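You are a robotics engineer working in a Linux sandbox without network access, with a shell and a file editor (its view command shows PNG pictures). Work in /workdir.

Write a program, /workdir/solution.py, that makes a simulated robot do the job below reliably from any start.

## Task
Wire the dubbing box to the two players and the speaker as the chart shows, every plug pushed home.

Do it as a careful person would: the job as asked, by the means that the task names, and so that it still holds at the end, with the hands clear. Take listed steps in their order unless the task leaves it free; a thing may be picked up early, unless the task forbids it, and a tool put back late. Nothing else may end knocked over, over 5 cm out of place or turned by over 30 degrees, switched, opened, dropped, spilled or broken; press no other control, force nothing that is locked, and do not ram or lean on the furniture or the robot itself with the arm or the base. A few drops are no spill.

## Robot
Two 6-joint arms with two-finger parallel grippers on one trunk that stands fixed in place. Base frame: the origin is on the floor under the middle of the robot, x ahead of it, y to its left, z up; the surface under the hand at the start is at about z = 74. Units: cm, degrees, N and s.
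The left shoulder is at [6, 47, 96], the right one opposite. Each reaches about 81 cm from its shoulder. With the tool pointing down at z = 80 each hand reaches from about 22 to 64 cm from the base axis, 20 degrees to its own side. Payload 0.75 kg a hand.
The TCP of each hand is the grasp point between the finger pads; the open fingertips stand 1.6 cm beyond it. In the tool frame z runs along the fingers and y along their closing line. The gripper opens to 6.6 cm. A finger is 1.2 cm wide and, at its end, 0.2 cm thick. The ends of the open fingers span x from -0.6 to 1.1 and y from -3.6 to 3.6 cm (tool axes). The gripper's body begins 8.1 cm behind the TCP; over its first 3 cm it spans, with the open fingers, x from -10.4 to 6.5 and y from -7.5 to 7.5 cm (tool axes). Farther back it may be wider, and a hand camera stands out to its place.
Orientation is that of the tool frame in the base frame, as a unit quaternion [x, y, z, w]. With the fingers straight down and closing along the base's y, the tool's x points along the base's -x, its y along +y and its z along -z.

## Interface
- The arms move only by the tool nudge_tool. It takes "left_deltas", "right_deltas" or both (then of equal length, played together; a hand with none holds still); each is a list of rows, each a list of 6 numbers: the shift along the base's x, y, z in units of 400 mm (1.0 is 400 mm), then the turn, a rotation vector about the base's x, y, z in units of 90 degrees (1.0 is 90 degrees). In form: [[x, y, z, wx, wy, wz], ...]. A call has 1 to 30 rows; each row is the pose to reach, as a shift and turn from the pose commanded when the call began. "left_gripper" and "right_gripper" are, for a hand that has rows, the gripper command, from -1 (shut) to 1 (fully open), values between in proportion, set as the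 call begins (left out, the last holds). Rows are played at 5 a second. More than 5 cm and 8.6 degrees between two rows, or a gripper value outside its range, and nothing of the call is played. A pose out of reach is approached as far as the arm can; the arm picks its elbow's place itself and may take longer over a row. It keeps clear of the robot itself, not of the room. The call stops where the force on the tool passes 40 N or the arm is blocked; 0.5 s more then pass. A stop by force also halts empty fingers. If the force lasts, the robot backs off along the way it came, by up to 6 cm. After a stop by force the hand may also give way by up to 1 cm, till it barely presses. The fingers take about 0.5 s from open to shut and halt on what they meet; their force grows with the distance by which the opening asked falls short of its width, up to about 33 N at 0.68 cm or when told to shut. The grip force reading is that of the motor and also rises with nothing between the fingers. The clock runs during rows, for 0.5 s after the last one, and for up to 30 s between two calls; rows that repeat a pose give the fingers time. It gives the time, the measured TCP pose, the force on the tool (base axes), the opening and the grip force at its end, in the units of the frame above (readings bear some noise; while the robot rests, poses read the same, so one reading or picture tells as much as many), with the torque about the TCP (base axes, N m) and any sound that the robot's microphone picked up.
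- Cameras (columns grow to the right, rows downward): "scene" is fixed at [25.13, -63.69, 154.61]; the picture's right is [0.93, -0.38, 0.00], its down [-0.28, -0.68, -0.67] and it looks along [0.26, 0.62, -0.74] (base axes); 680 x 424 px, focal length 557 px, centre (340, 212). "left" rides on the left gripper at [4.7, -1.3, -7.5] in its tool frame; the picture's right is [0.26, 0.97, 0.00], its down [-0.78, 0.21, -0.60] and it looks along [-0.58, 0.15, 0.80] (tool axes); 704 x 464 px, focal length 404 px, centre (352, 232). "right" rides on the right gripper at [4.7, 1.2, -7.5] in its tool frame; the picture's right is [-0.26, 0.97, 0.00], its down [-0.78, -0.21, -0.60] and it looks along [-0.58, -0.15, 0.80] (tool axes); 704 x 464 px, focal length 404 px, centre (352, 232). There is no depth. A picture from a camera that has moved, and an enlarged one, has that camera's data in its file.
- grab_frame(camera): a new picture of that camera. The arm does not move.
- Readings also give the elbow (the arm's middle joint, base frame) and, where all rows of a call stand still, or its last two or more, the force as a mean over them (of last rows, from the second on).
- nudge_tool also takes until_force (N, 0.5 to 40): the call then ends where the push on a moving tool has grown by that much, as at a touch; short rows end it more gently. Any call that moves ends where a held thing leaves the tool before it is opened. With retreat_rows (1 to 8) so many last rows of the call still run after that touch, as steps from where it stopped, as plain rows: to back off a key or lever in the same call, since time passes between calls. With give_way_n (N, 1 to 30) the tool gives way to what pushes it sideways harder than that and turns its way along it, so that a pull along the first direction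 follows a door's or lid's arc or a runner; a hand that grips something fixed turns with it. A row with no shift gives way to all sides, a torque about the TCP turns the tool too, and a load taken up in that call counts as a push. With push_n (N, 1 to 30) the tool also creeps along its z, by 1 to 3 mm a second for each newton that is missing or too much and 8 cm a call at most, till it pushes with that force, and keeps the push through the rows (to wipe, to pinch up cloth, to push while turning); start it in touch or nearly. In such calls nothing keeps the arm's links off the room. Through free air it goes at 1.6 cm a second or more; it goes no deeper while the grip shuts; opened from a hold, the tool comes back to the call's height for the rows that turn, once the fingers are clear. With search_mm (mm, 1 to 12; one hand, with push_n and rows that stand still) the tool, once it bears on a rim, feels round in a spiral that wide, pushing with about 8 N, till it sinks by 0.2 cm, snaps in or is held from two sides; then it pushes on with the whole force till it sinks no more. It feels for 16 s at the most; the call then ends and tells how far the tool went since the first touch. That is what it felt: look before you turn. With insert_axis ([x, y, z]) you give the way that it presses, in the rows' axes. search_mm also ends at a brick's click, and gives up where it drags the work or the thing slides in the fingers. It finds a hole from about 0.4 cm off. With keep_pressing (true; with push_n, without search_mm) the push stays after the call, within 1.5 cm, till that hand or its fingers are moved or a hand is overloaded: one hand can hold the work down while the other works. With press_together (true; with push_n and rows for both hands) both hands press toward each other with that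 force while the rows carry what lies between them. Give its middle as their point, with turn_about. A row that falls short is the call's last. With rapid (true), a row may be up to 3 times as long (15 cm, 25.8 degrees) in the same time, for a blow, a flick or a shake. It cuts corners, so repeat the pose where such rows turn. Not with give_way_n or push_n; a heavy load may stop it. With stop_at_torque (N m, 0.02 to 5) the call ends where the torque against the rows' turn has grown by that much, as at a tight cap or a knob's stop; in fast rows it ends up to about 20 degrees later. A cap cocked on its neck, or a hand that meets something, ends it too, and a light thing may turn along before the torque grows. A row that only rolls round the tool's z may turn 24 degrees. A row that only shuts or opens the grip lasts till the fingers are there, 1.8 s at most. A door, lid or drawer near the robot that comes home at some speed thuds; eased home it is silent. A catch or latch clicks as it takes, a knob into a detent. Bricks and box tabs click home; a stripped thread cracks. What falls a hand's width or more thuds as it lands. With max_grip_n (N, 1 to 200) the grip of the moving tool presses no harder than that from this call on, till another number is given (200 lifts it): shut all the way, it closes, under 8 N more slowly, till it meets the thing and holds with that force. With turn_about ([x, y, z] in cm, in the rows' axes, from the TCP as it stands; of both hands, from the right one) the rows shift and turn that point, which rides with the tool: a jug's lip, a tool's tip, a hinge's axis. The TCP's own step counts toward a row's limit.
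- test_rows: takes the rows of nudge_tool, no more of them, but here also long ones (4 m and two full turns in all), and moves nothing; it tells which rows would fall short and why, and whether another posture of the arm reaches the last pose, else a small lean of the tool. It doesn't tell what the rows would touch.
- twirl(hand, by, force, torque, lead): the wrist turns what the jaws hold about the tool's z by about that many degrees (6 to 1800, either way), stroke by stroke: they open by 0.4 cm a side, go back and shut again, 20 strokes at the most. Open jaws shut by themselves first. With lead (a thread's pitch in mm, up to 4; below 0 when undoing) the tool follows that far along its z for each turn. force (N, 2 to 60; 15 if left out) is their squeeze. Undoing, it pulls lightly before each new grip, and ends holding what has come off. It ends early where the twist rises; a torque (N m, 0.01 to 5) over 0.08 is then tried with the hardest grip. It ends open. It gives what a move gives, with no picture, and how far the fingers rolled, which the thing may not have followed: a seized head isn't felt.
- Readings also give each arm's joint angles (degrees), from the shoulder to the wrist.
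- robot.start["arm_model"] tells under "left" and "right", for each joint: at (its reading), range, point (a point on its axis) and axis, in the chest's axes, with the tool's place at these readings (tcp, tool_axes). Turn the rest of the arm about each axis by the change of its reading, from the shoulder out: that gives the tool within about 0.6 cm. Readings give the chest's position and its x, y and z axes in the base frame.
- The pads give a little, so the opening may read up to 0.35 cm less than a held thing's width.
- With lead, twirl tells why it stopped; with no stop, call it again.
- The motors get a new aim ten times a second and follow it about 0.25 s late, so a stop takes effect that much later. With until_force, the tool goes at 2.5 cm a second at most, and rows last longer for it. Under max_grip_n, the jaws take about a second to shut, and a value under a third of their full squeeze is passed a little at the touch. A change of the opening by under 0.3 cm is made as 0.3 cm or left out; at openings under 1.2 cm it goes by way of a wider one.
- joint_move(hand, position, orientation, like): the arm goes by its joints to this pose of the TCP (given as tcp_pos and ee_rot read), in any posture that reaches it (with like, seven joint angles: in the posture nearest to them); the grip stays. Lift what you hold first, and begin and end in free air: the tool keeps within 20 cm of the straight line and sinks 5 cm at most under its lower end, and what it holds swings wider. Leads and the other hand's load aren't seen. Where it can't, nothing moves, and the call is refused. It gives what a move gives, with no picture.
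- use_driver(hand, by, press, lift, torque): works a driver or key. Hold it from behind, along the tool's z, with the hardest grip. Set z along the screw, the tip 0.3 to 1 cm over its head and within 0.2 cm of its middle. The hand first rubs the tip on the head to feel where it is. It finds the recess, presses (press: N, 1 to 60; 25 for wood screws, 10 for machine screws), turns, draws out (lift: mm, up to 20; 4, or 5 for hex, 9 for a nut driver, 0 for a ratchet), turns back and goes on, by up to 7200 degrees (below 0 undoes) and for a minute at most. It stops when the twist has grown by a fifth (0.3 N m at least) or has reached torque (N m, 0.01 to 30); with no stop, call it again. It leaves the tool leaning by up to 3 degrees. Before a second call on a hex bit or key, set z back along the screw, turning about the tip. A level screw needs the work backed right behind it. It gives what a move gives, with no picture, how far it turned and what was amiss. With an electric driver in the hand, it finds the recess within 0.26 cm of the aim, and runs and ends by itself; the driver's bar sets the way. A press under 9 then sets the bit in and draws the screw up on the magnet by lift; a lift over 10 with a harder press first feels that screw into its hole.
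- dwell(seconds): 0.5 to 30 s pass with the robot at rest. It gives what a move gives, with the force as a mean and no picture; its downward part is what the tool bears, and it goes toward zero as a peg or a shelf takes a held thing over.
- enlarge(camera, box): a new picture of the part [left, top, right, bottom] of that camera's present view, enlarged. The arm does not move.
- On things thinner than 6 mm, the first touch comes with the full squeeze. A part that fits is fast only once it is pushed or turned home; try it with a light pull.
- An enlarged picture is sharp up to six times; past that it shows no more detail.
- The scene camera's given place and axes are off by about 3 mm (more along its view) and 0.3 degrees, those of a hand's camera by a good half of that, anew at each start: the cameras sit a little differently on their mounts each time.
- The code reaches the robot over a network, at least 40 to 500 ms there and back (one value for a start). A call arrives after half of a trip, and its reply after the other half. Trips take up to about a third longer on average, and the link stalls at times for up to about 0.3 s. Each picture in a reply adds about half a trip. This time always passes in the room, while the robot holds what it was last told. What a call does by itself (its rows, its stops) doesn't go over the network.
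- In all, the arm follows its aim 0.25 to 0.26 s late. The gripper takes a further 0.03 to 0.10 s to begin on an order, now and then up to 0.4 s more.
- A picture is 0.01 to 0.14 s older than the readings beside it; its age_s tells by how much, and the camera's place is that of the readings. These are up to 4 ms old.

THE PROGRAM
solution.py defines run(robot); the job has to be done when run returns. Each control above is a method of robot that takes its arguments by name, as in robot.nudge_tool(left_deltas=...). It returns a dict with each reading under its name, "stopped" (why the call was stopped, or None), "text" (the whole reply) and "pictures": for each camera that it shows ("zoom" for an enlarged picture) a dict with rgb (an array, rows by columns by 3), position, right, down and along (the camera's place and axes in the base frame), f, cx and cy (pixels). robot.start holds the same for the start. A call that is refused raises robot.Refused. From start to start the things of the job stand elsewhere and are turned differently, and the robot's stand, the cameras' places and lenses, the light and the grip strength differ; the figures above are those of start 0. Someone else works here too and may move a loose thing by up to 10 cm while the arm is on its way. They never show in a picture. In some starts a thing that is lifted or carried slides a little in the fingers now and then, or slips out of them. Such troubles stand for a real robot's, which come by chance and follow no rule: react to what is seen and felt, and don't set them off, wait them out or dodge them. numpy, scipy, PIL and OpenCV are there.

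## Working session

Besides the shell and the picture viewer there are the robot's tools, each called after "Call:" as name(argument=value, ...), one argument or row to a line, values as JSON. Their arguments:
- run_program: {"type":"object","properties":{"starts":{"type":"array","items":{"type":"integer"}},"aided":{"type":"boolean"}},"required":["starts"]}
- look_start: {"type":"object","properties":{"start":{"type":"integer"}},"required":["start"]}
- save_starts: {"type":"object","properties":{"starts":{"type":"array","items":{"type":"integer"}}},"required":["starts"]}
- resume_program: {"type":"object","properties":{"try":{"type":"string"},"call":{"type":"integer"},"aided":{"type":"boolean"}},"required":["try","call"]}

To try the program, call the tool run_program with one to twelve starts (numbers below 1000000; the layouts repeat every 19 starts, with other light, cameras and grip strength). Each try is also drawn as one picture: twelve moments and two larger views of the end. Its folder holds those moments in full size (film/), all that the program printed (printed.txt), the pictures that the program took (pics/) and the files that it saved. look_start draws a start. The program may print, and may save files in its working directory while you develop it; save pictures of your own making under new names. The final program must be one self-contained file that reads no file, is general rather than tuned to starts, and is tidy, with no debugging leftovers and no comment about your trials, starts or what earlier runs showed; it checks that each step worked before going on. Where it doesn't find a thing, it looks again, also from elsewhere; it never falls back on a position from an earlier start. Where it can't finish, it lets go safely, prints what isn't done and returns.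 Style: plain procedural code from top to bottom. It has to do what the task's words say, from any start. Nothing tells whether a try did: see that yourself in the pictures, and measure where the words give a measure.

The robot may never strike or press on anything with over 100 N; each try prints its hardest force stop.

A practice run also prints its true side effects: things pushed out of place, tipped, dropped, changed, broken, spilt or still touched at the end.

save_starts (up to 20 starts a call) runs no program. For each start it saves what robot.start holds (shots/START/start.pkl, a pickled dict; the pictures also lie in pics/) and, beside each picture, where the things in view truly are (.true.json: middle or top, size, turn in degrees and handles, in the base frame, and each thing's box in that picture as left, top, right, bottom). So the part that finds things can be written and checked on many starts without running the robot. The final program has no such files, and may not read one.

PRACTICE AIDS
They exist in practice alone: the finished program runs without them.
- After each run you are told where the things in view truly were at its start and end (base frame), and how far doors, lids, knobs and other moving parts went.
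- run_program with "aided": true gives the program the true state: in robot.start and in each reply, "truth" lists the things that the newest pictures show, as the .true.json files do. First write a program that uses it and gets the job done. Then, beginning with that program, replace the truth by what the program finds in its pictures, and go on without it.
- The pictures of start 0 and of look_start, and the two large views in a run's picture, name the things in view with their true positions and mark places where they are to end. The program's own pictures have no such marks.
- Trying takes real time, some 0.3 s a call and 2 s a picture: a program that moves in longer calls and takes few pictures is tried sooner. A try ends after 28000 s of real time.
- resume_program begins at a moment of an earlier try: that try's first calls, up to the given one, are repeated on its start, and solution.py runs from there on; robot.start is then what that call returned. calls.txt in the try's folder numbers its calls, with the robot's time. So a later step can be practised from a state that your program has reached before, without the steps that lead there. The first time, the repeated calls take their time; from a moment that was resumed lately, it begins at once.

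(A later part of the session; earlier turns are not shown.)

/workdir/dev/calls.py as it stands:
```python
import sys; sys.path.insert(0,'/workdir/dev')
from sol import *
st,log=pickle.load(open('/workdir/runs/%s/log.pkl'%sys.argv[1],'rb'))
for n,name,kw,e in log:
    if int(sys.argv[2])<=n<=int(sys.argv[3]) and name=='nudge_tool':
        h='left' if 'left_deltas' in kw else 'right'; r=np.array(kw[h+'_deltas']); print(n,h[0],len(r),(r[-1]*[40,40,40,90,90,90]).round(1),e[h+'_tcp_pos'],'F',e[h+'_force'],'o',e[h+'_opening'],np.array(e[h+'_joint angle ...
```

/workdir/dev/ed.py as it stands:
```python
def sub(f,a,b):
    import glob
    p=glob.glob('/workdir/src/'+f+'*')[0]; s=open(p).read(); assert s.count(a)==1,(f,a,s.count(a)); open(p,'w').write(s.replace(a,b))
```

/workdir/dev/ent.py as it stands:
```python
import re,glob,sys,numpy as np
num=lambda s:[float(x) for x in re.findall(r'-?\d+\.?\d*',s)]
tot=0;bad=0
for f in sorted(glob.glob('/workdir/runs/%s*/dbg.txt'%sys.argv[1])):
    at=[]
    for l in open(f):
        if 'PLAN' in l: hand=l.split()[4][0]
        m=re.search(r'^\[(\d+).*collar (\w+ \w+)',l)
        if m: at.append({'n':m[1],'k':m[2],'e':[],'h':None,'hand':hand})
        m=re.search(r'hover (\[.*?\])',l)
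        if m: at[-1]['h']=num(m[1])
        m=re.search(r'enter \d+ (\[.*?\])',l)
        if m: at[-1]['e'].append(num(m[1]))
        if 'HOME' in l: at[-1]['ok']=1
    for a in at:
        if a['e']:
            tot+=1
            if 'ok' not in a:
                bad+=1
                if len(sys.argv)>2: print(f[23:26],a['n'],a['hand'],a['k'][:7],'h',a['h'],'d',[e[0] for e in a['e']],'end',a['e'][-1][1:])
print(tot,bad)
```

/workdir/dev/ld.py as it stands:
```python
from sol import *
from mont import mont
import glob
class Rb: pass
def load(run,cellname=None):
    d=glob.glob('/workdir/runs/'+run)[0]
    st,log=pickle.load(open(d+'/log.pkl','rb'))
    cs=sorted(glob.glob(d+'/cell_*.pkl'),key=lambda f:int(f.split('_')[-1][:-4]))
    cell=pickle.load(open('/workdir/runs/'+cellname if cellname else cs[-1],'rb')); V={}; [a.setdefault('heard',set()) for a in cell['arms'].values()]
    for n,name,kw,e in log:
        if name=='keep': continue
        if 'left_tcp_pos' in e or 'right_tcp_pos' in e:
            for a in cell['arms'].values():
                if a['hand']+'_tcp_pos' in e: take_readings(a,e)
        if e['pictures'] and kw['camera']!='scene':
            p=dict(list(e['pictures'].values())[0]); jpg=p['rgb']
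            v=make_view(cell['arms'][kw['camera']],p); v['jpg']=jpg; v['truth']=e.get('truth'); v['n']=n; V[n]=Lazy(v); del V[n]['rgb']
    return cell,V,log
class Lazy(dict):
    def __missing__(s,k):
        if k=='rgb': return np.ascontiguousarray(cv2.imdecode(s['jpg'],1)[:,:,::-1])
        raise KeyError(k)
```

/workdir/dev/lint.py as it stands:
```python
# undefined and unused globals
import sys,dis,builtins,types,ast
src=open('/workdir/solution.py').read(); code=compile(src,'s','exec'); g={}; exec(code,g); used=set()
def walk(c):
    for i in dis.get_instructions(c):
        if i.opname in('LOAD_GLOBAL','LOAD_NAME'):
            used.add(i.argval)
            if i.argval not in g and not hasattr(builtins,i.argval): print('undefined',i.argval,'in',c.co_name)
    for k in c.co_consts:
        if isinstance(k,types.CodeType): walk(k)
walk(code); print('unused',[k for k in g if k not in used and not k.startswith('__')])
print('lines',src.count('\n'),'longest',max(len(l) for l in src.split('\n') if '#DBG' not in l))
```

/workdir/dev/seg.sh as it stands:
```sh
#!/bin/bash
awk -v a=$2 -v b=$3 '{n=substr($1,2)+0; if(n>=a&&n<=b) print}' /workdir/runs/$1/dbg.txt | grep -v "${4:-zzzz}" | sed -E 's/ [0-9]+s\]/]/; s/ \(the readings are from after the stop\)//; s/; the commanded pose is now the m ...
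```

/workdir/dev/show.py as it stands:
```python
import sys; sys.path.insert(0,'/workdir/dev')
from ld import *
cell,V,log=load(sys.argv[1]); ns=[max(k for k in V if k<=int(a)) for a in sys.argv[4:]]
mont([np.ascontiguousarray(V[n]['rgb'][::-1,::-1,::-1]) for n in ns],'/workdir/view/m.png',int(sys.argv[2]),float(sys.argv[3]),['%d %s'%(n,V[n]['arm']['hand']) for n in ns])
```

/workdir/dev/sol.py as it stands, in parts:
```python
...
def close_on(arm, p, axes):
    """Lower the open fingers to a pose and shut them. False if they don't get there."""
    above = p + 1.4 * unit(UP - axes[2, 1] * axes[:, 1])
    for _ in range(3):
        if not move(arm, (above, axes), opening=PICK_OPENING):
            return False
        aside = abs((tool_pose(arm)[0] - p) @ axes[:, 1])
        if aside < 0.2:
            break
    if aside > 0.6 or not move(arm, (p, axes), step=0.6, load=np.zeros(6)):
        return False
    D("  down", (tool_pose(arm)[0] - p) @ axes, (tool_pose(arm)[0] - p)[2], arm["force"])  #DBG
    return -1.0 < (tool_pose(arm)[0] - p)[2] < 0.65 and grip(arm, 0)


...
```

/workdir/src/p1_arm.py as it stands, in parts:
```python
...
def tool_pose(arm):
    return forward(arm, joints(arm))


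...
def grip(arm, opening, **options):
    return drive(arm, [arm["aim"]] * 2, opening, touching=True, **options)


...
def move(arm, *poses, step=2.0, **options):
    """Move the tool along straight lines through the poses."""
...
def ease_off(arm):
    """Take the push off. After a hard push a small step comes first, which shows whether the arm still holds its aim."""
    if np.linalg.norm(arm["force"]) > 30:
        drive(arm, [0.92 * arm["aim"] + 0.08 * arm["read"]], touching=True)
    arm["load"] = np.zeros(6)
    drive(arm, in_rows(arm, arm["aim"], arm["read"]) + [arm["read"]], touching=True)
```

Call:
run_program(
  starts=[198,27,192,194,196,191,200,4,6],
  aided=true,
)

```text
start 198: the program ran to its end; ended at 336 s after 187 calls; force stops 0; side effects: none; picture: runs/026_start198/film.png
truly, at the start (base frame, cm): green lead middle [22.9, 1.3, 74.3]; green plug middle [24.4, 22.8, 74.6], turned 3.0 degrees; white lead middle [27.9, -37.4, 74.3]; white plug middle [22.8, -24.4, 74.6], turned 13.0 degrees; white plug middle [26.7, -23.5, 74.6], turned 12.0 degrees; red lead middle [34.9, -32.9, 74.7]; red plug middle [33.6, -23.2, 74.7], turned -6.0 degrees; red plug middle [37.6, -23.9, 74.6], turned -10.0 degrees; yellow lead middle [26.8, -42.4, 74.4]; yellow plug middle [22.6, -33.1, 74.9], turned 28.0 degrees; yellow plug middle [27.0, -33.1, 74.6], turned 9.0 degrees; blue lead middle [45.5, 9.1, 74.3]; blue plug middle [41.4, 22.7, 74.6], turned 9.0 degrees; blue plug middle [45.4, 23.4, 74.6], turned 9.0 degrees; orange lead middle [31.4, 7.8, 74.3]; orange plug middle [30.1, 26.9, 74.6], turned -1.0 degrees
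truly, at the end (base frame, cm): green lead middle [37.2, -6.9, 75.8]; green plug middle [50.0, -21.5, 78.2], turned 90.0 degrees; green plug middle [49.9, 14.5, 78.2], turned -89.0 degrees; white lead middle [27.9, -37.4, 74.3]; white plug middle [22.8, -24.4, 74.6], turned 13.0 degrees; white plug middle [26.7, -23.5, 74.6], turned 12.0 degrees; red lead middle [34.9, -32.9, 74.7]; red plug middle [33.6, -23.2, 74.7], turned -6.0 degrees; red plug middle [37.6, -23.9, 74.6], turned -10.0 degrees; yellow lead middle [26.8, -42.4, 74.4]; yellow plug middle [22.6, -33.1, 74.9], turned 28.0 degrees; yellow plug middle [27.0, -33.1, 74.6], turned 9.0 degrees; blue lead middle [45.4, 9.1, 74.3]; blue plug middle [41.5, 22.8, 74.7], turned 9.0 degrees; blue plug middle [43.5, 22.7, 74.7], turned 25.0 degrees; orange lead middle [31.4, 7.9, 74.3]

start 27: the program ran to its end; ended at 296 s after 205 calls; force stops 0; side effects: none; picture: runs/026_start27/film.png
truly, at the start (base frame, cm): green lead middle [22.9, 1.3, 74.3]; green plug middle [20.4, 22.6, 74.6], turned 3.0 degrees; green plug middle [24.4, 22.8, 74.6], turned 3.0 degrees; white lead middle [27.9, -37.4, 74.3]; white plug middle [22.8, -24.4, 74.6], turned 13.0 degrees; white plug middle [26.7, -23.5, 74.6], turned 12.0 degrees; red lead middle [34.9, -32.9, 74.7]; red plug middle [33.6, -23.2, 74.7], turned -6.0 degrees; red plug middle [37.6, -23.9, 74.6], turned -10.0 degrees; yellow lead middle [26.8, -42.4, 74.4]; yellow plug middle [22.6, -33.1, 74.9], turned 28.0 degrees; yellow plug middle [27.0, -33.1, 74.6], turned 9.0 degrees; blue lead middle [45.5, 9.1, 74.3]; blue plug middle [41.4, 22.7, 74.6], turned 9.0 degrees; blue plug middle [45.4, 23.4, 74.6], turned 9.0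 degrees; orange lead middle [31.4, 7.8, 74.3]
truly, at the end (base frame, cm): green lead middle [37.5, -4.9, 75.1]; green plug middle [49.9, -21.6, 78.2], turned -89.0 degrees; green plug middle [50.0, 14.5, 78.2], turned -89.0 degrees; white lead middle [27.9, -37.4, 74.3]; white plug middle [22.8, -24.4, 74.6], turned 13.0 degrees; white plug middle [26.7, -23.5, 74.6], turned 12.0 degrees; red lead middle [34.9, -32.9, 74.7]; red plug middle [33.6, -23.2, 74.7], turned -6.0 degrees; red plug middle [37.6, -23.9, 74.6], turned -10.0 degrees; yellow lead middle [26.8, -42.4, 74.4]; yellow plug middle [22.6, -33.1, 74.9], turned 28.0 degrees; yellow plug middle [27.0, -33.1, 74.6], turned 9.0 degrees; blue lead middle [45.5, 9.1, 74.3]; blue plug middle [41.4, 22.7, 74.6], turned 9.0 degrees; blue plug middle [45.4, 23.4, 74.6], turned 9.0 degrees; orange lead middle [31.4, 7.8, 74.3]

start 192: the program ran to its end; ended at 762 s after 446 calls; force stops 1, the hardest at 56 N; side effects: none; picture: runs/026_start192/film.png
truly, at the start (base frame, cm): green lead middle [32.1, -3.9, 74.4]; green plug middle [24.4, 16.2, 74.6], turned 17.0 degrees; green plug middle [28.2, 17.3, 74.6], turned 17.0 degrees; white lead middle [43.9, -33.5, 74.3]; white plug middle [41.5, -20.3, 74.6], turned 1.0 degrees; white plug middle [43.1, -19.4, 74.6], turned 11.0 degrees; red lead middle [51.4, -47.9, 74.6]; red plug middle [47.8, -39.2, 74.8], turned 26.0 degrees; red plug middle [51.6, -38.4, 74.6], turned 10.0 degrees; yellow lead middle [31.9, -44.1, 74.4]; yellow plug middle [33.8, -34.5, 74.8], turned -15.0 degrees; yellow plug middle [37.7, -36.4, 74.6], turned -27.0 degrees; blue lead middle [38.6, 10.8, 74.4]; blue plug middle [43.5, 24.3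, 74.6], turned -29.0 degrees; blue plug middle [47.0, 22.4, 74.6], turned -29.0 degrees; orange lead middle [33.0, 7.9, 74.5]
truly, at the end (base frame, cm): green lead middle [39.8, 0.3, 75.9]; green plug middle [54.9, -21.5, 78.2], turned -89.0 degrees; green plug middle [54.7, 17.4, 78.2], turned 91.0 degrees; white lead middle [43.9, -33.4, 74.3]; white plug middle [41.7, -20.1, 74.6], turned 3.0 degrees; white plug middle [43.0, -19.4, 74.6], turned 12.0 degrees; red lead middle [51.4, -47.9, 74.6]; red plug middle [47.8, -39.2, 74.8], turned 25.0 degrees; red plug middle [51.6, -38.4, 74.6], turned 10.0 degrees; yellow lead middle [31.3, -32.9, 74.4]; yellow plug middle [30.6, -23.5, 74.8], turned -1.0 degrees; yellow plug middle [33.2, -23.3, 74.7], turned -6.0 degrees; blue lead middle [29.2, -11.1, 73.7]; blue plug middle [19.5, -10.7, 63.2], turned -5.0 degrees; blue plug middle [26.2, -0.7, 74.7], turned -104.0 degrees; orange lead middle [26.1, 6.1, 68.4]

start 194: the program ran to its end; ended at 502 s after 294 calls; force stops 0; side effects: none; picture: runs/026_start194/film.png
truly, at the start (base frame, cm): green lead middle [36.5, 5.5, 74.3]; green plug middle [31.4, 26.4, 74.6], turned 10.0 degrees; green plug middle [35.4, 27.0, 74.6], turned 10.0 degrees; white lead middle [35.8, -49.3, 74.3]; white plug middle [32.1, -35.9, 74.6], turned 8.0 degrees; white plug middle [36.2, -35.4, 74.6], turned 8.0 degrees; red lead middle [46.9, -40.1, 74.5]; red plug middle [48.0, -30.5, 74.8], turned -13.0 degrees; red plug middle [51.7, -32.0, 74.6], turned -22.0 degrees; yellow lead middle [37.4, -35.1, 74.9]; yellow plug middle [36.0, -25.4, 74.6], turned -5.0 degrees; yellow plug middle [40.0, -25.8, 74.6], turned -5.0 degrees; blue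 lead middle [49.6, 17.4, 74.3]; blue plug middle [50.8, 31.7, 74.6], turned 4.0 degrees; orange lead middle [46.9, -0.4, 74.3]; orange plug middle [44.5, 18.5, 74.6], turned 3.0 degrees
truly, at the end (base frame, cm): green lead middle [36.5, 5.6, 74.3]; green plug middle [31.5, 26.4, 74.7], turned 13.0 degrees; green plug middle [35.4, 27.0, 74.7], turned 10.0 degrees; white lead middle [35.8, -49.3, 74.3]; white plug middle [32.2, -35.9, 74.7], turned 8.0 degrees; white plug middle [36.2, -35.4, 74.7], turned 8.0 degrees; red lead middle [49.0, -40.9, 74.4]; red plug middle [50.4, -31.3, 74.8], turned -12.0 degrees; yellow lead middle [40.9, -42.1, 74.7]; yellow plug middle [50.3, -38.5, 74.8], turned 129.0 degrees; yellow plug middle [41.4, -30.4, 74.7], turned 172.0 degrees; blue lead middle [49.6, 17.4, 74.3]; blue plug middle [46.8, 31.4, 74.6], turned 4.0 degrees; blue plug middle [50.8, 31.7, 74.6], turned 4.0 degrees; orange lead middle [46.0, -36.7, 75.5]; orange plug middle [57.2, -47.1, 78.2], turned 80.0 degrees

start 196: the program ran to its end; ended at 626 s after 344 calls; force stops 0; side effects: none; picture: runs/026_start196/film.png
truly, at the start (base frame, cm): green lead middle [28.9, -4.0, 74.0]; green plug middle [30.8, 17.3, 74.6], turned -10.0 degrees; green plug middle [34.8, 16.6, 74.6], turned -10.0 degrees; white lead middle [30.4, -49.6, 74.3]; white plug middle [29.3, -35.8, 74.6], turned -2.0 degrees; white plug middle [33.3, -35.9, 74.6], turned -2.0 degrees; red lead middle [51.8, -31.0, 74.5]; red plug middle [47.1, -22.6, 74.8], turned 23.0 degrees; red plug middle [51.0, -21.6, 74.6], turned 14.0 degrees; yellow lead middle [41.0, -43.3, 74.4]; yellow plug middle [39.8, -33.6, 74.8], turned 3.0 degrees; yellow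 plug middle [44.0, -34.1, 74.6], turned -8.0 degrees; blue lead middle [49.0, 11.6, 74.4]; blue plug middle [48.2, 25.9, 74.6], turned -5.0 degrees; blue plug middle [52.2, 25.5, 74.6], turned -5.0 degrees; orange lead middle [46.6, 5.4, 74.3]
truly, at the end (base frame, cm): green lead middle [44.7, -8.0, 76.6]; green plug middle [55.8, 15.4, 78.2], turned -77.0 degrees; green plug middle [60.0, -21.6, 78.2], turned -89.0 degrees; white lead middle [30.4, -49.6, 74.3]; white plug middle [29.3, -35.8, 74.6], turned -2.0 degrees; white plug middle [33.3, -35.9, 74.6], turned -2.0 degrees; red lead middle [51.8, -31.0, 74.5]; red plug middle [47.1, -22.6, 74.8], turned 23.0 degrees; red plug middle [51.0, -21.6, 74.6], turned 14.0 degrees; yellow lead middle [41.0, -43.3, 74.4]; yellow plug middle [39.8, -33.6, 74.8], turned 3.0 degrees; yellow plug middle [44.0, -34.1, 74.6], turned -8.0 degrees; blue lead middle [49.4, 11.5, 74.4]; blue plug middle [45.7, 26.0, 74.7], turned 6.0 degrees; blue plug middle [55.7, 25.0, 74.7], turned -14.0 degrees; orange lead middle [46.5, 5.5, 74.3]

start 191: the program ran to its end; ended at 403 s after 249 calls; force stops 0; side effects: none; picture: runs/026_start191/film.png
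truly, at the start (base frame, cm): green lead middle [28.3, 4.2, 74.3]; green plug middle [25.9, 25.5, 74.6], turned 3.0 degrees; green plug middle [29.9, 25.6, 74.6], turned 3.0 degrees; white lead middle [42.1, -24.5, 74.3]; white plug middle [34.3, -12.9, 74.6], turned 27.0 degrees; white plug middle [37.8, -11.1, 74.6], turned 27.0 degrees; red lead middle [50.3, -27.8, 74.9]; red plug middle [43.6, -20.8, 74.6], turned 27.0 degrees; red plug middle [47.1, -19.0, 74.6], turned 28.0 degrees; yellow lead middle [31.2, -31.1, 74.4]; yellow plug middle [30.6, -21.3, 74.8], turned -1.0 degrees; yellow plug middle [34.8, -22.0, 74.6], turned -11.0 degrees; blue lead middle [44.3, 11.9, 74.3]; blue plug middle [43.5, 26.1, 74.6], turned -2.0 degrees; blue plug middle [47.5, 25.9, 74.6], turned -3.0 degrees; orange lead middle [46.4, 18.2, 74.4]
truly, at the end (base frame, cm): green lead middle [28.4, 4.2, 74.3]; green plug middle [25.9, 25.5, 74.6], turned 3.0 degrees; green plug middle [31.0, 25.5, 74.9], turned 56.0 degrees; white lead middle [42.1, -24.4, 74.3]; white plug middle [34.2, -12.9, 74.7], turned 27.0 degrees; white plug middle [38.0, -11.1, 74.7], turned 27.0 degrees; red lead middle [50.2, -27.8, 74.8]; red plug middle [43.6, -20.8, 74.7], turned 39.0 degrees; red plug middle [47.0, -19.0, 74.7], turned 28.0 degrees; yellow lead middle [31.2, -31.1, 74.4]; yellow plug middle [30.6, -21.3, 74.8], turned -1.0 degrees; yellow plug middle [34.8, -22.0, 74.7], turned -11.0 degrees; blue lead middle [39.0, 0.0, 74.7]; blue plug middle [43.6, 22.2, 74.7], turned 158.0 degrees; blue plug middle [37.6, -3.2, 74.7], turned -12.0 degrees; orange lead middle [43.6, -24.7, 75.7]

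start 200: the program ran to its end; ended at 340 s after 198 calls; force stops 0; side effects: none; picture: runs/026_start200/film.png
truly, at the start (base frame, cm): green lead middle [28.6, 5.8, 74.3]; green plug middle [26.5, 27.2, 74.6], turned 2.0 degrees; green plug middle [30.5, 27.2, 74.6], turned 2.0 degrees; white lead middle [41.2, -30.1, 74.3]; white plug middle [36.9, -16.7, 74.6], turned 9.0 degrees; white plug middle [40.9, -16.2, 74.6], turned 9.0 degrees; red lead middle [44.3, -37.7, 75.1]; red plug middle [44.2, -28.2, 74.7], turned -16.0 degrees; red plug middle [48.0, -29.1, 74.6], turned -12.0 degrees; yellow lead middle [36.6, -45.9, 74.4]; yellow plug middle [34.4, -36.3, 74.9], turned 8.0 degrees; yellow plug middle [38.7, -36.5, 74.6], turned -5.0 degrees; blue lead middle [43.2, 10.8, 74.3]; blue plug middle [42.3, 25.1, 74.6], turned -7.0 degrees; blue plug middle [46.3, 24.7, 74.6], turned -7.0 degrees; orange lead middle [34.3, 12.9, 74.4]
truly, at the end (base frame, cm): green lead middle [28.6, 6.0, 74.3]; green plug middle [26.6, 27.5, 74.7], turned 10.0 degrees; green plug middle [30.5, 27.2, 74.7], turned 2.0 degrees; white lead middle [43.9, -4.3, 76.1]; white plug middle [55.0, 4.0, 78.2], turned -91.0 degrees; white plug middle [54.9, -12.5, 78.2], turned -89.0 degrees; red lead middle [43.6, -37.6, 74.7]; red plug middle [41.5, -27.8, 74.7], turned 7.0 degrees; red plug middle [47.7, -29.0, 74.7], turned -12.0 degrees; yellow lead middle [36.6, -45.9, 74.4]; yellow plug middle [34.4, -36.3, 74.9], turned 8.0 degrees; yellow plug middle [38.7, -36.5, 74.7], turned -5.0 degrees; blue lead middle [43.2, 10.8, 74.3]; orange lead middle [34.3, 12.9, 74.4]; orange plug middle [34.0, 32.0, 74.6], turned -4.0 degrees; orange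 plug middle [38.0, 31.7, 74.6], turned -4.0 degrees

start 4: the program ran to its end; ended at 219 s after 159 calls; force stops 0; side effects: none; picture: runs/026_start4/film.png
truly, at the start (base frame, cm): green lead middle [36.5, 5.5, 74.3]; green plug middle [31.4, 26.4, 74.6], turned 10.0 degrees; green plug middle [35.4, 27.0, 74.6], turned 10.0 degrees; white lead middle [35.8, -49.3, 74.3]; white plug middle [32.1, -35.9, 74.6], turned 8.0 degrees; white plug middle [36.2, -35.4, 74.6], turned 8.0 degrees; red lead middle [46.9, -40.1, 74.5]; red plug middle [48.0, -30.5, 74.8], turned -13.0 degrees; red plug middle [51.7, -32.0, 74.6], turned -22.0 degrees; yellow lead middle [37.4, -35.1, 74.9]; yellow plug middle [36.0, -25.4, 74.6], turned -5.0 degrees; yellow plug middle [40.0, -25.8, 74.6], turned -5.0 degrees; blue lead middle [49.6, 17.4, 74.3]; blue plug middle [46.8, 31.4, 74.6], turned 4.0 degrees; blue plug middle [50.8, 31.7, 74.6], turned 4.0 degrees; orange lead middle [46.9, -0.4, 74.3]
truly, at the end (base frame, cm): green lead middle [35.9, 4.9, 74.3]; green plug middle [31.7, 25.2, 74.7], turned 5.0 degrees; green plug middle [35.5, 27.0, 74.7], turned 10.0 degrees; white lead middle [48.6, -3.5, 75.6]; white plug middle [60.0, -12.5, 78.2], turned -90.0 degrees; white plug middle [59.9, 4.0, 78.2], turned -90.0 degrees; red lead middle [46.9, -40.1, 74.5]; red plug middle [48.0, -30.5, 74.8], turned -13.0 degrees; red plug middle [51.7, -32.0, 74.6], turned -22.0 degrees; yellow lead middle [37.4, -35.2, 74.5]; yellow plug middle [35.6, -25.6, 74.8], turned 6.0 degrees; yellow plug middle [39.8, -25.8, 74.7], turned -5.0 degrees; blue lead middle [49.6, 17.4, 74.3]; blue plug middle [46.8, 31.4, 74.6], turned 4.0 degrees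; blue plug middle [50.8, 31.7, 74.6], turned 4.0 degrees; orange lead middle [46.9, -0.4, 74.3]

start 6: the program ran to its end; ended at 320 s after 195 calls; force stops 0; side effects: none; picture: runs/026_start6/film.png
truly, at the start (base frame, cm): green lead middle [28.9, -4.0, 74.0]; green plug middle [30.9, 17.3, 74.6], turned -10.0 degrees; green plug middle [34.8, 16.6, 74.6], turned -10.0 degrees; white lead middle [30.4, -49.6, 74.3]; white plug middle [29.3, -35.8, 74.6], turned -2.0 degrees; white plug middle [33.3, -36.0, 74.6], turned -2.0 degrees; red lead middle [51.8, -31.0, 74.5]; red plug middle [47.1, -22.6, 74.8], turned 23.0 degrees; red plug middle [51.0, -21.6, 74.6], turned 14.0 degrees; yellow lead middle [41.0, -43.4, 74.4]; yellow plug middle [39.7, -33.6, 74.8], turned 3.0 degrees; yellow plug middle [44.0, -34.1, 74.6], turned -8.0 degrees; blue lead middle [49.1, 11.6, 74.4]; blue plug middle [48.2, 25.8, 74.6], turned -5.0 degrees; blue plug middle [52.2, 25.5, 74.6], turned -5.0 degrees; orange lead middle [46.6, 5.4, 74.3]
truly, at the end (base frame, cm): green lead middle [28.3, -1.4, 72.2]; green plug middle [30.0, 17.7, 74.7], turned -24.0 degrees; green plug middle [34.6, 19.6, 74.7], turned -5.0 degrees; white lead middle [30.4, -49.6, 74.3]; white plug middle [29.3, -35.8, 74.6], turned -2.0 degrees; white plug middle [33.3, -36.0, 74.6], turned -2.0 degrees; red lead middle [51.2, -30.9, 74.4]; red plug middle [46.9, -22.1, 74.8], turned 19.0 degrees; red plug middle [51.0, -21.6, 74.7], turned 14.0 degrees; yellow lead middle [40.9, -43.4, 74.4]; yellow plug middle [39.7, -33.7, 74.9], turned 3.0 degrees; yellow plug middle [43.9, -34.0, 74.7], turned -9.0 degrees; blue lead middle [50.7, -40.0, 75.9]; blue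 plug middle [59.0, -47.7, 78.2], turned 86.0 degrees; orange lead middle [48.7, 5.5, 74.3]; orange plug middle [39.7, 23.2, 74.7], turned 17.0 degrees
```

```bash
cd /workdir; for s in 198 27 192 194 196 191 200 4 6; do echo == $s; grep -E "DROP|  pull|towed|END|passed its|Trace" runs/026_start$s/dbg.txt | sed -E 's/ [0-9]+s\]/]/' | cut -c1-90 | tr '\n' ';' | cut -c1-900; echo; done; python3 dev/ent.py 026 | tail -3
```

```text
== 198
[99]   pull 15.65 [23.71 3.87 75.02] [26.35 31.41 0.];[110]   towed 0.32 [26.18 31.37 2.65];[187] END {0: True, 5: True};

== 27
[205] END {0: True, 5: True};

== 192
[75]   pull 0.72 [29.8 13.61 74.69] [8.46 -3.08 0.];[82]   towed 0.32 [8.26 -3.01 2.52];[116]   pull 1.22 [32.59 3.28 74.69] [1.56 -8.86 0.];[122]   towed 0.51 [1.83 -8.7 2.54];[188] DROP True;[233]   pull 16.58 [25.6 -20.95 74.69] [21.21 25.28 0.];[242]   towed 0.32 [17.78 20.94 2.21];[287]   pull 15.69 [26.78 -9.68 74.69] [18.5 -32.04 0.];[297]   towed 0.28 [18.25 -32.03 2.74];[344]   pull 13.49 [30.54 -36.06 74.69] [14.02 38.53 0.];[348]    !! right ['stopped in row 1 (right hand): the force on the tool passed its limit ;[354]   pull 11.8 [25.68 -35.23 74.69] [14.02 38.53 0.];[364]   towed 0.35 [11.49 31.69 2.54];[446] END {5: True, 0: True};

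== 194
[113] DROP True;[160]   pull 11.26 [30.1 -17.58 74.61] [21.21 -25.28 0.];[169]   towed 0.35 [20.64 -24.62 2.28];[238]   pull 7.37 [30.07 -39.35 74.61] [14.02 38.53 0.];[251]   towed 0.3 [11.57 31.89 2.52];[294] END {6: True, 11: True};

== 196
[88] DROP False;[129]   pull 13.81 [29.64 5.41 75.08] [26.35 31.41 0.];[137]   towed 0.27 [11.76 13.99 2.4];[170]   pull 16.32 [29.68 15.32 75.08] [32.04 18.5 0.];[184]   towed 0.32 [21.84 12.54 2.12];[219]   pull 13.55 [29.76 27.29 75.08] [36.44 6.42 0.];[234]   towed 0.24 [36.52 6.33 2.57];[269]   pull 12.92 [29.65 30.54 75.08] [14.02 -38.53 0.];[282]   towed 0.32 [11.63 -31.28 2.46];[344] END {0: True, 5: True};

== 191
[152] DROP False;[249] END {6: True, 11: True};

== 200
[92] DROP True;[148]   pull 4.56 [26.52 -9.32 74.83] [16.07 -19.15 0.];[158]   towed 0.31 [11.68 -13.17 2.69];[198] END {4: True, 1: True};

== 4
[159] END {4: True, 1: True};

== 6
[103] DROP True;[150]   pull 3.67 [29.83 -26.53 75.27] [16.07 19.15 0.];[158]   towed 0.35 [16.19 19.15 2.68];[195] END {7: True, 10: True};

20 2
```

```bash
cd /workdir && W=220 dev/seg.sh 026_start192 340 352; python3 dev/calls.py 026_start192 343 350 | cut -c1-200; python3 dev/show.py 026_start192 2 0.8 344 354
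```

```text
[342]   cord end [23.69 -35.17 74.39] [-1. 0.07 0.]
[344]   tow 40 (np.float64(1.4432555072665154), 7)
[344]   pull 13.49 [30.54 -36.06 74.69] [14.02 38.53 0.]
[347]   down [-0.11 0.05 -0.38] 0.38 [-8.1 -3. 31.8]
[348]    !! right ['stopped in row 1 (right hand): FORCE at 56 N'] [30.67 -36.63 75.9]
[348]   cord grip [-0.11 -0.49 0.51] 1.43 [-9.22 -5.06 32.23] False
[352]   cord end [23.69 -35.02 74.39] [-1. -0.08 0.]
343 r 4 [-0.3 -6.4  0.9  1.3  1.5 -0.5] [25.94, -33.94, 93.7] F [5.5, 3.6, -1.1] o 6.58 [ 26  -5   0 123   9  80  25]
345 r 9 [  3.9  -2.9 -15.7  -5.2 -16.9 -18.5] [29.32, -36.6, 78.91] F [0.8, 1.2, 2.0] o 2.35 [ 24  10   0 139   1  34  43]
346 r 4 [ 1.  -0.  -1.9  0.2 -0.6  0.1] [29.95, -36.79, 76.79] F [-6.6, -0.6, 2.8] o 2.35 [ 23  15   0 138   1  30  43]
347 r 5 [-0.4 -0.1 -1.4 -0.1  0.2  0.1] [30.07, -36.77, 75.92] F [-8.1, -3.0, 31.8] o 2.42 [ 23  17   0 138   1  28  43]
348 r 2 [0. 0. 0. 0. 0. 0.] [29.83, -37.28, 76.04] F [-4.0, 1.1, 4.5] o 1.43 [ 22  16   0 139   0  28  43]
349 r 2 [0. 0. 0. 0. 0. 0.] [29.78, -37.33, 76.05] F [-3.0, 1.2, 3.7] o 2.3 [ 22  16   0 139   0  28  43]
350 r 6 [ 0.2  0.3  4.3  0.5 -0.5  0.3] [29.39, -37.6, 79.75] F [-0.3, 1.8, -4.9] o 2.32 [ 22   8   0 139   1  37  42]
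```

View /workdir/view/m.png

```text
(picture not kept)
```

```bash
cd /workdir && cat runs/02[2456]_*/dbg.txt | grep "  down " | sed -E 's/.*\] ([-0-9.]+) \[(.*)\]/\1 \2/' | python3 -c "
import sys,numpy as np
a=np.array([[float(x) for x in l.split()] for l in sys.stdin]); print(len(a)); print(np.percentile(a[:,3],[50,75,90,95,99,100])); print(a[np.argsort(-a[:,3])[:14]][:,[0,3]].T)"; grep -h "passed its" runs/02[456]_*/dbg.txt | grep -o "at [0-9]* N" | sort | uniq -c; python3 dev/ent.py 025 | tail -1; cat dev/ent.py
```

```text
727
[ 4.9    7.55  11.42  14.17  19.874 31.8  ]
[[ 0.38  0.32  0.18  0.67  0.24  0.19  0.14  0.23  0.94  0.21  0.2   0.28
   1.3   0.16]
 [31.8  27.8  27.4  27.2  22.8  20.7  20.5  19.9  19.8  19.6  19.5  19.4
  19.   18.1 ]]
     33 at 40 N
      1 at 56 N
14 1
import re,glob,sys,numpy as np
num=lambda s:[float(x) for x in re.findall(r'-?\d+\.?\d*',s)]
tot=0;bad=0
for f in sorted(glob.glob('/workdir/runs/%s*/dbg.txt'%sys.argv[1])):
    at=[]
    for l in open(f):
        if 'PLAN' in l: hand=l.split()[4][0]
        m=re.search(r'^\[(\d+).*collar (\w+ \w+)',l)
        if m: at.append({'n':m[1],'k':m[2],'e':[],'h':None,'hand':hand})
        m=re.search(r'hover (\[.*?\])',l)
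        if m: at[-1]['h']=num(m[1])
        m=re.search(r'enter \d+ (\[.*?\])',l)
        if m: at[-1]['e'].append(num(m[1]))
        if 'HOME' in l: at[-1]['ok']=1
    for a in at:
        if a['e']:
            tot+=1
            if 'ok' not in a:
                bad+=1
                if len(sys.argv)>2: print(f[23:26],a['n'],a['hand'],a['k'][:7],'h',a['h'],'d',[e[0] for e in a['e']],'end',a['e'][-1][1:])
print(tot,bad)
```

```bash
cd /workdir && PYTHONPATH=dev python3 - <<'EOF'
from ed import *
sub('p5_c','''    if aside > 0.6 or not move(arm, (p, axes), step=0.6, load=np.zeros(6)):
        return False
''','''    if aside > 0.6 or not move(arm, (p, axes), step=0.4, load=np.zeros(6)):
        return False
''')
sub('p5_c','''    return -1.0 < (tool_pose(arm)[0] - p)[2] < 0.65 and grip(arm, 0)''','''    if arm["force"][2] > 20:
        ease_off(arm)
    return -1.0 < (tool_pose(arm)[0] - p)[2] < 0.65 and grip(arm, 0)''')
s=open('src/p1_arm.py').read()
open('src/p1_arm.py','w').write('''"""Wires the dubbing box to the two players and the speaker.

The hand cameras first survey the sockets, which also shows each arm's joint and camera errors. Then, lead by
lead, each plug is found, picked up, measured in the fingers, lined up with its socket and pushed in till it snaps.
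Plugs that lie badly are towed or laid down anew. At the end every socket is looked at once more.
"""
'''+s)
EOF
python3 build.py dev && python3 dev/lint.py && rm -rf src_v5 && cp -r src src_v5; df -h . | tail -1
```

```text
unused ['KEEP', 'LOAD', 'START']
lines 1899 longest 228
/dev/vda        252G  8.0G   74G  10% /
```

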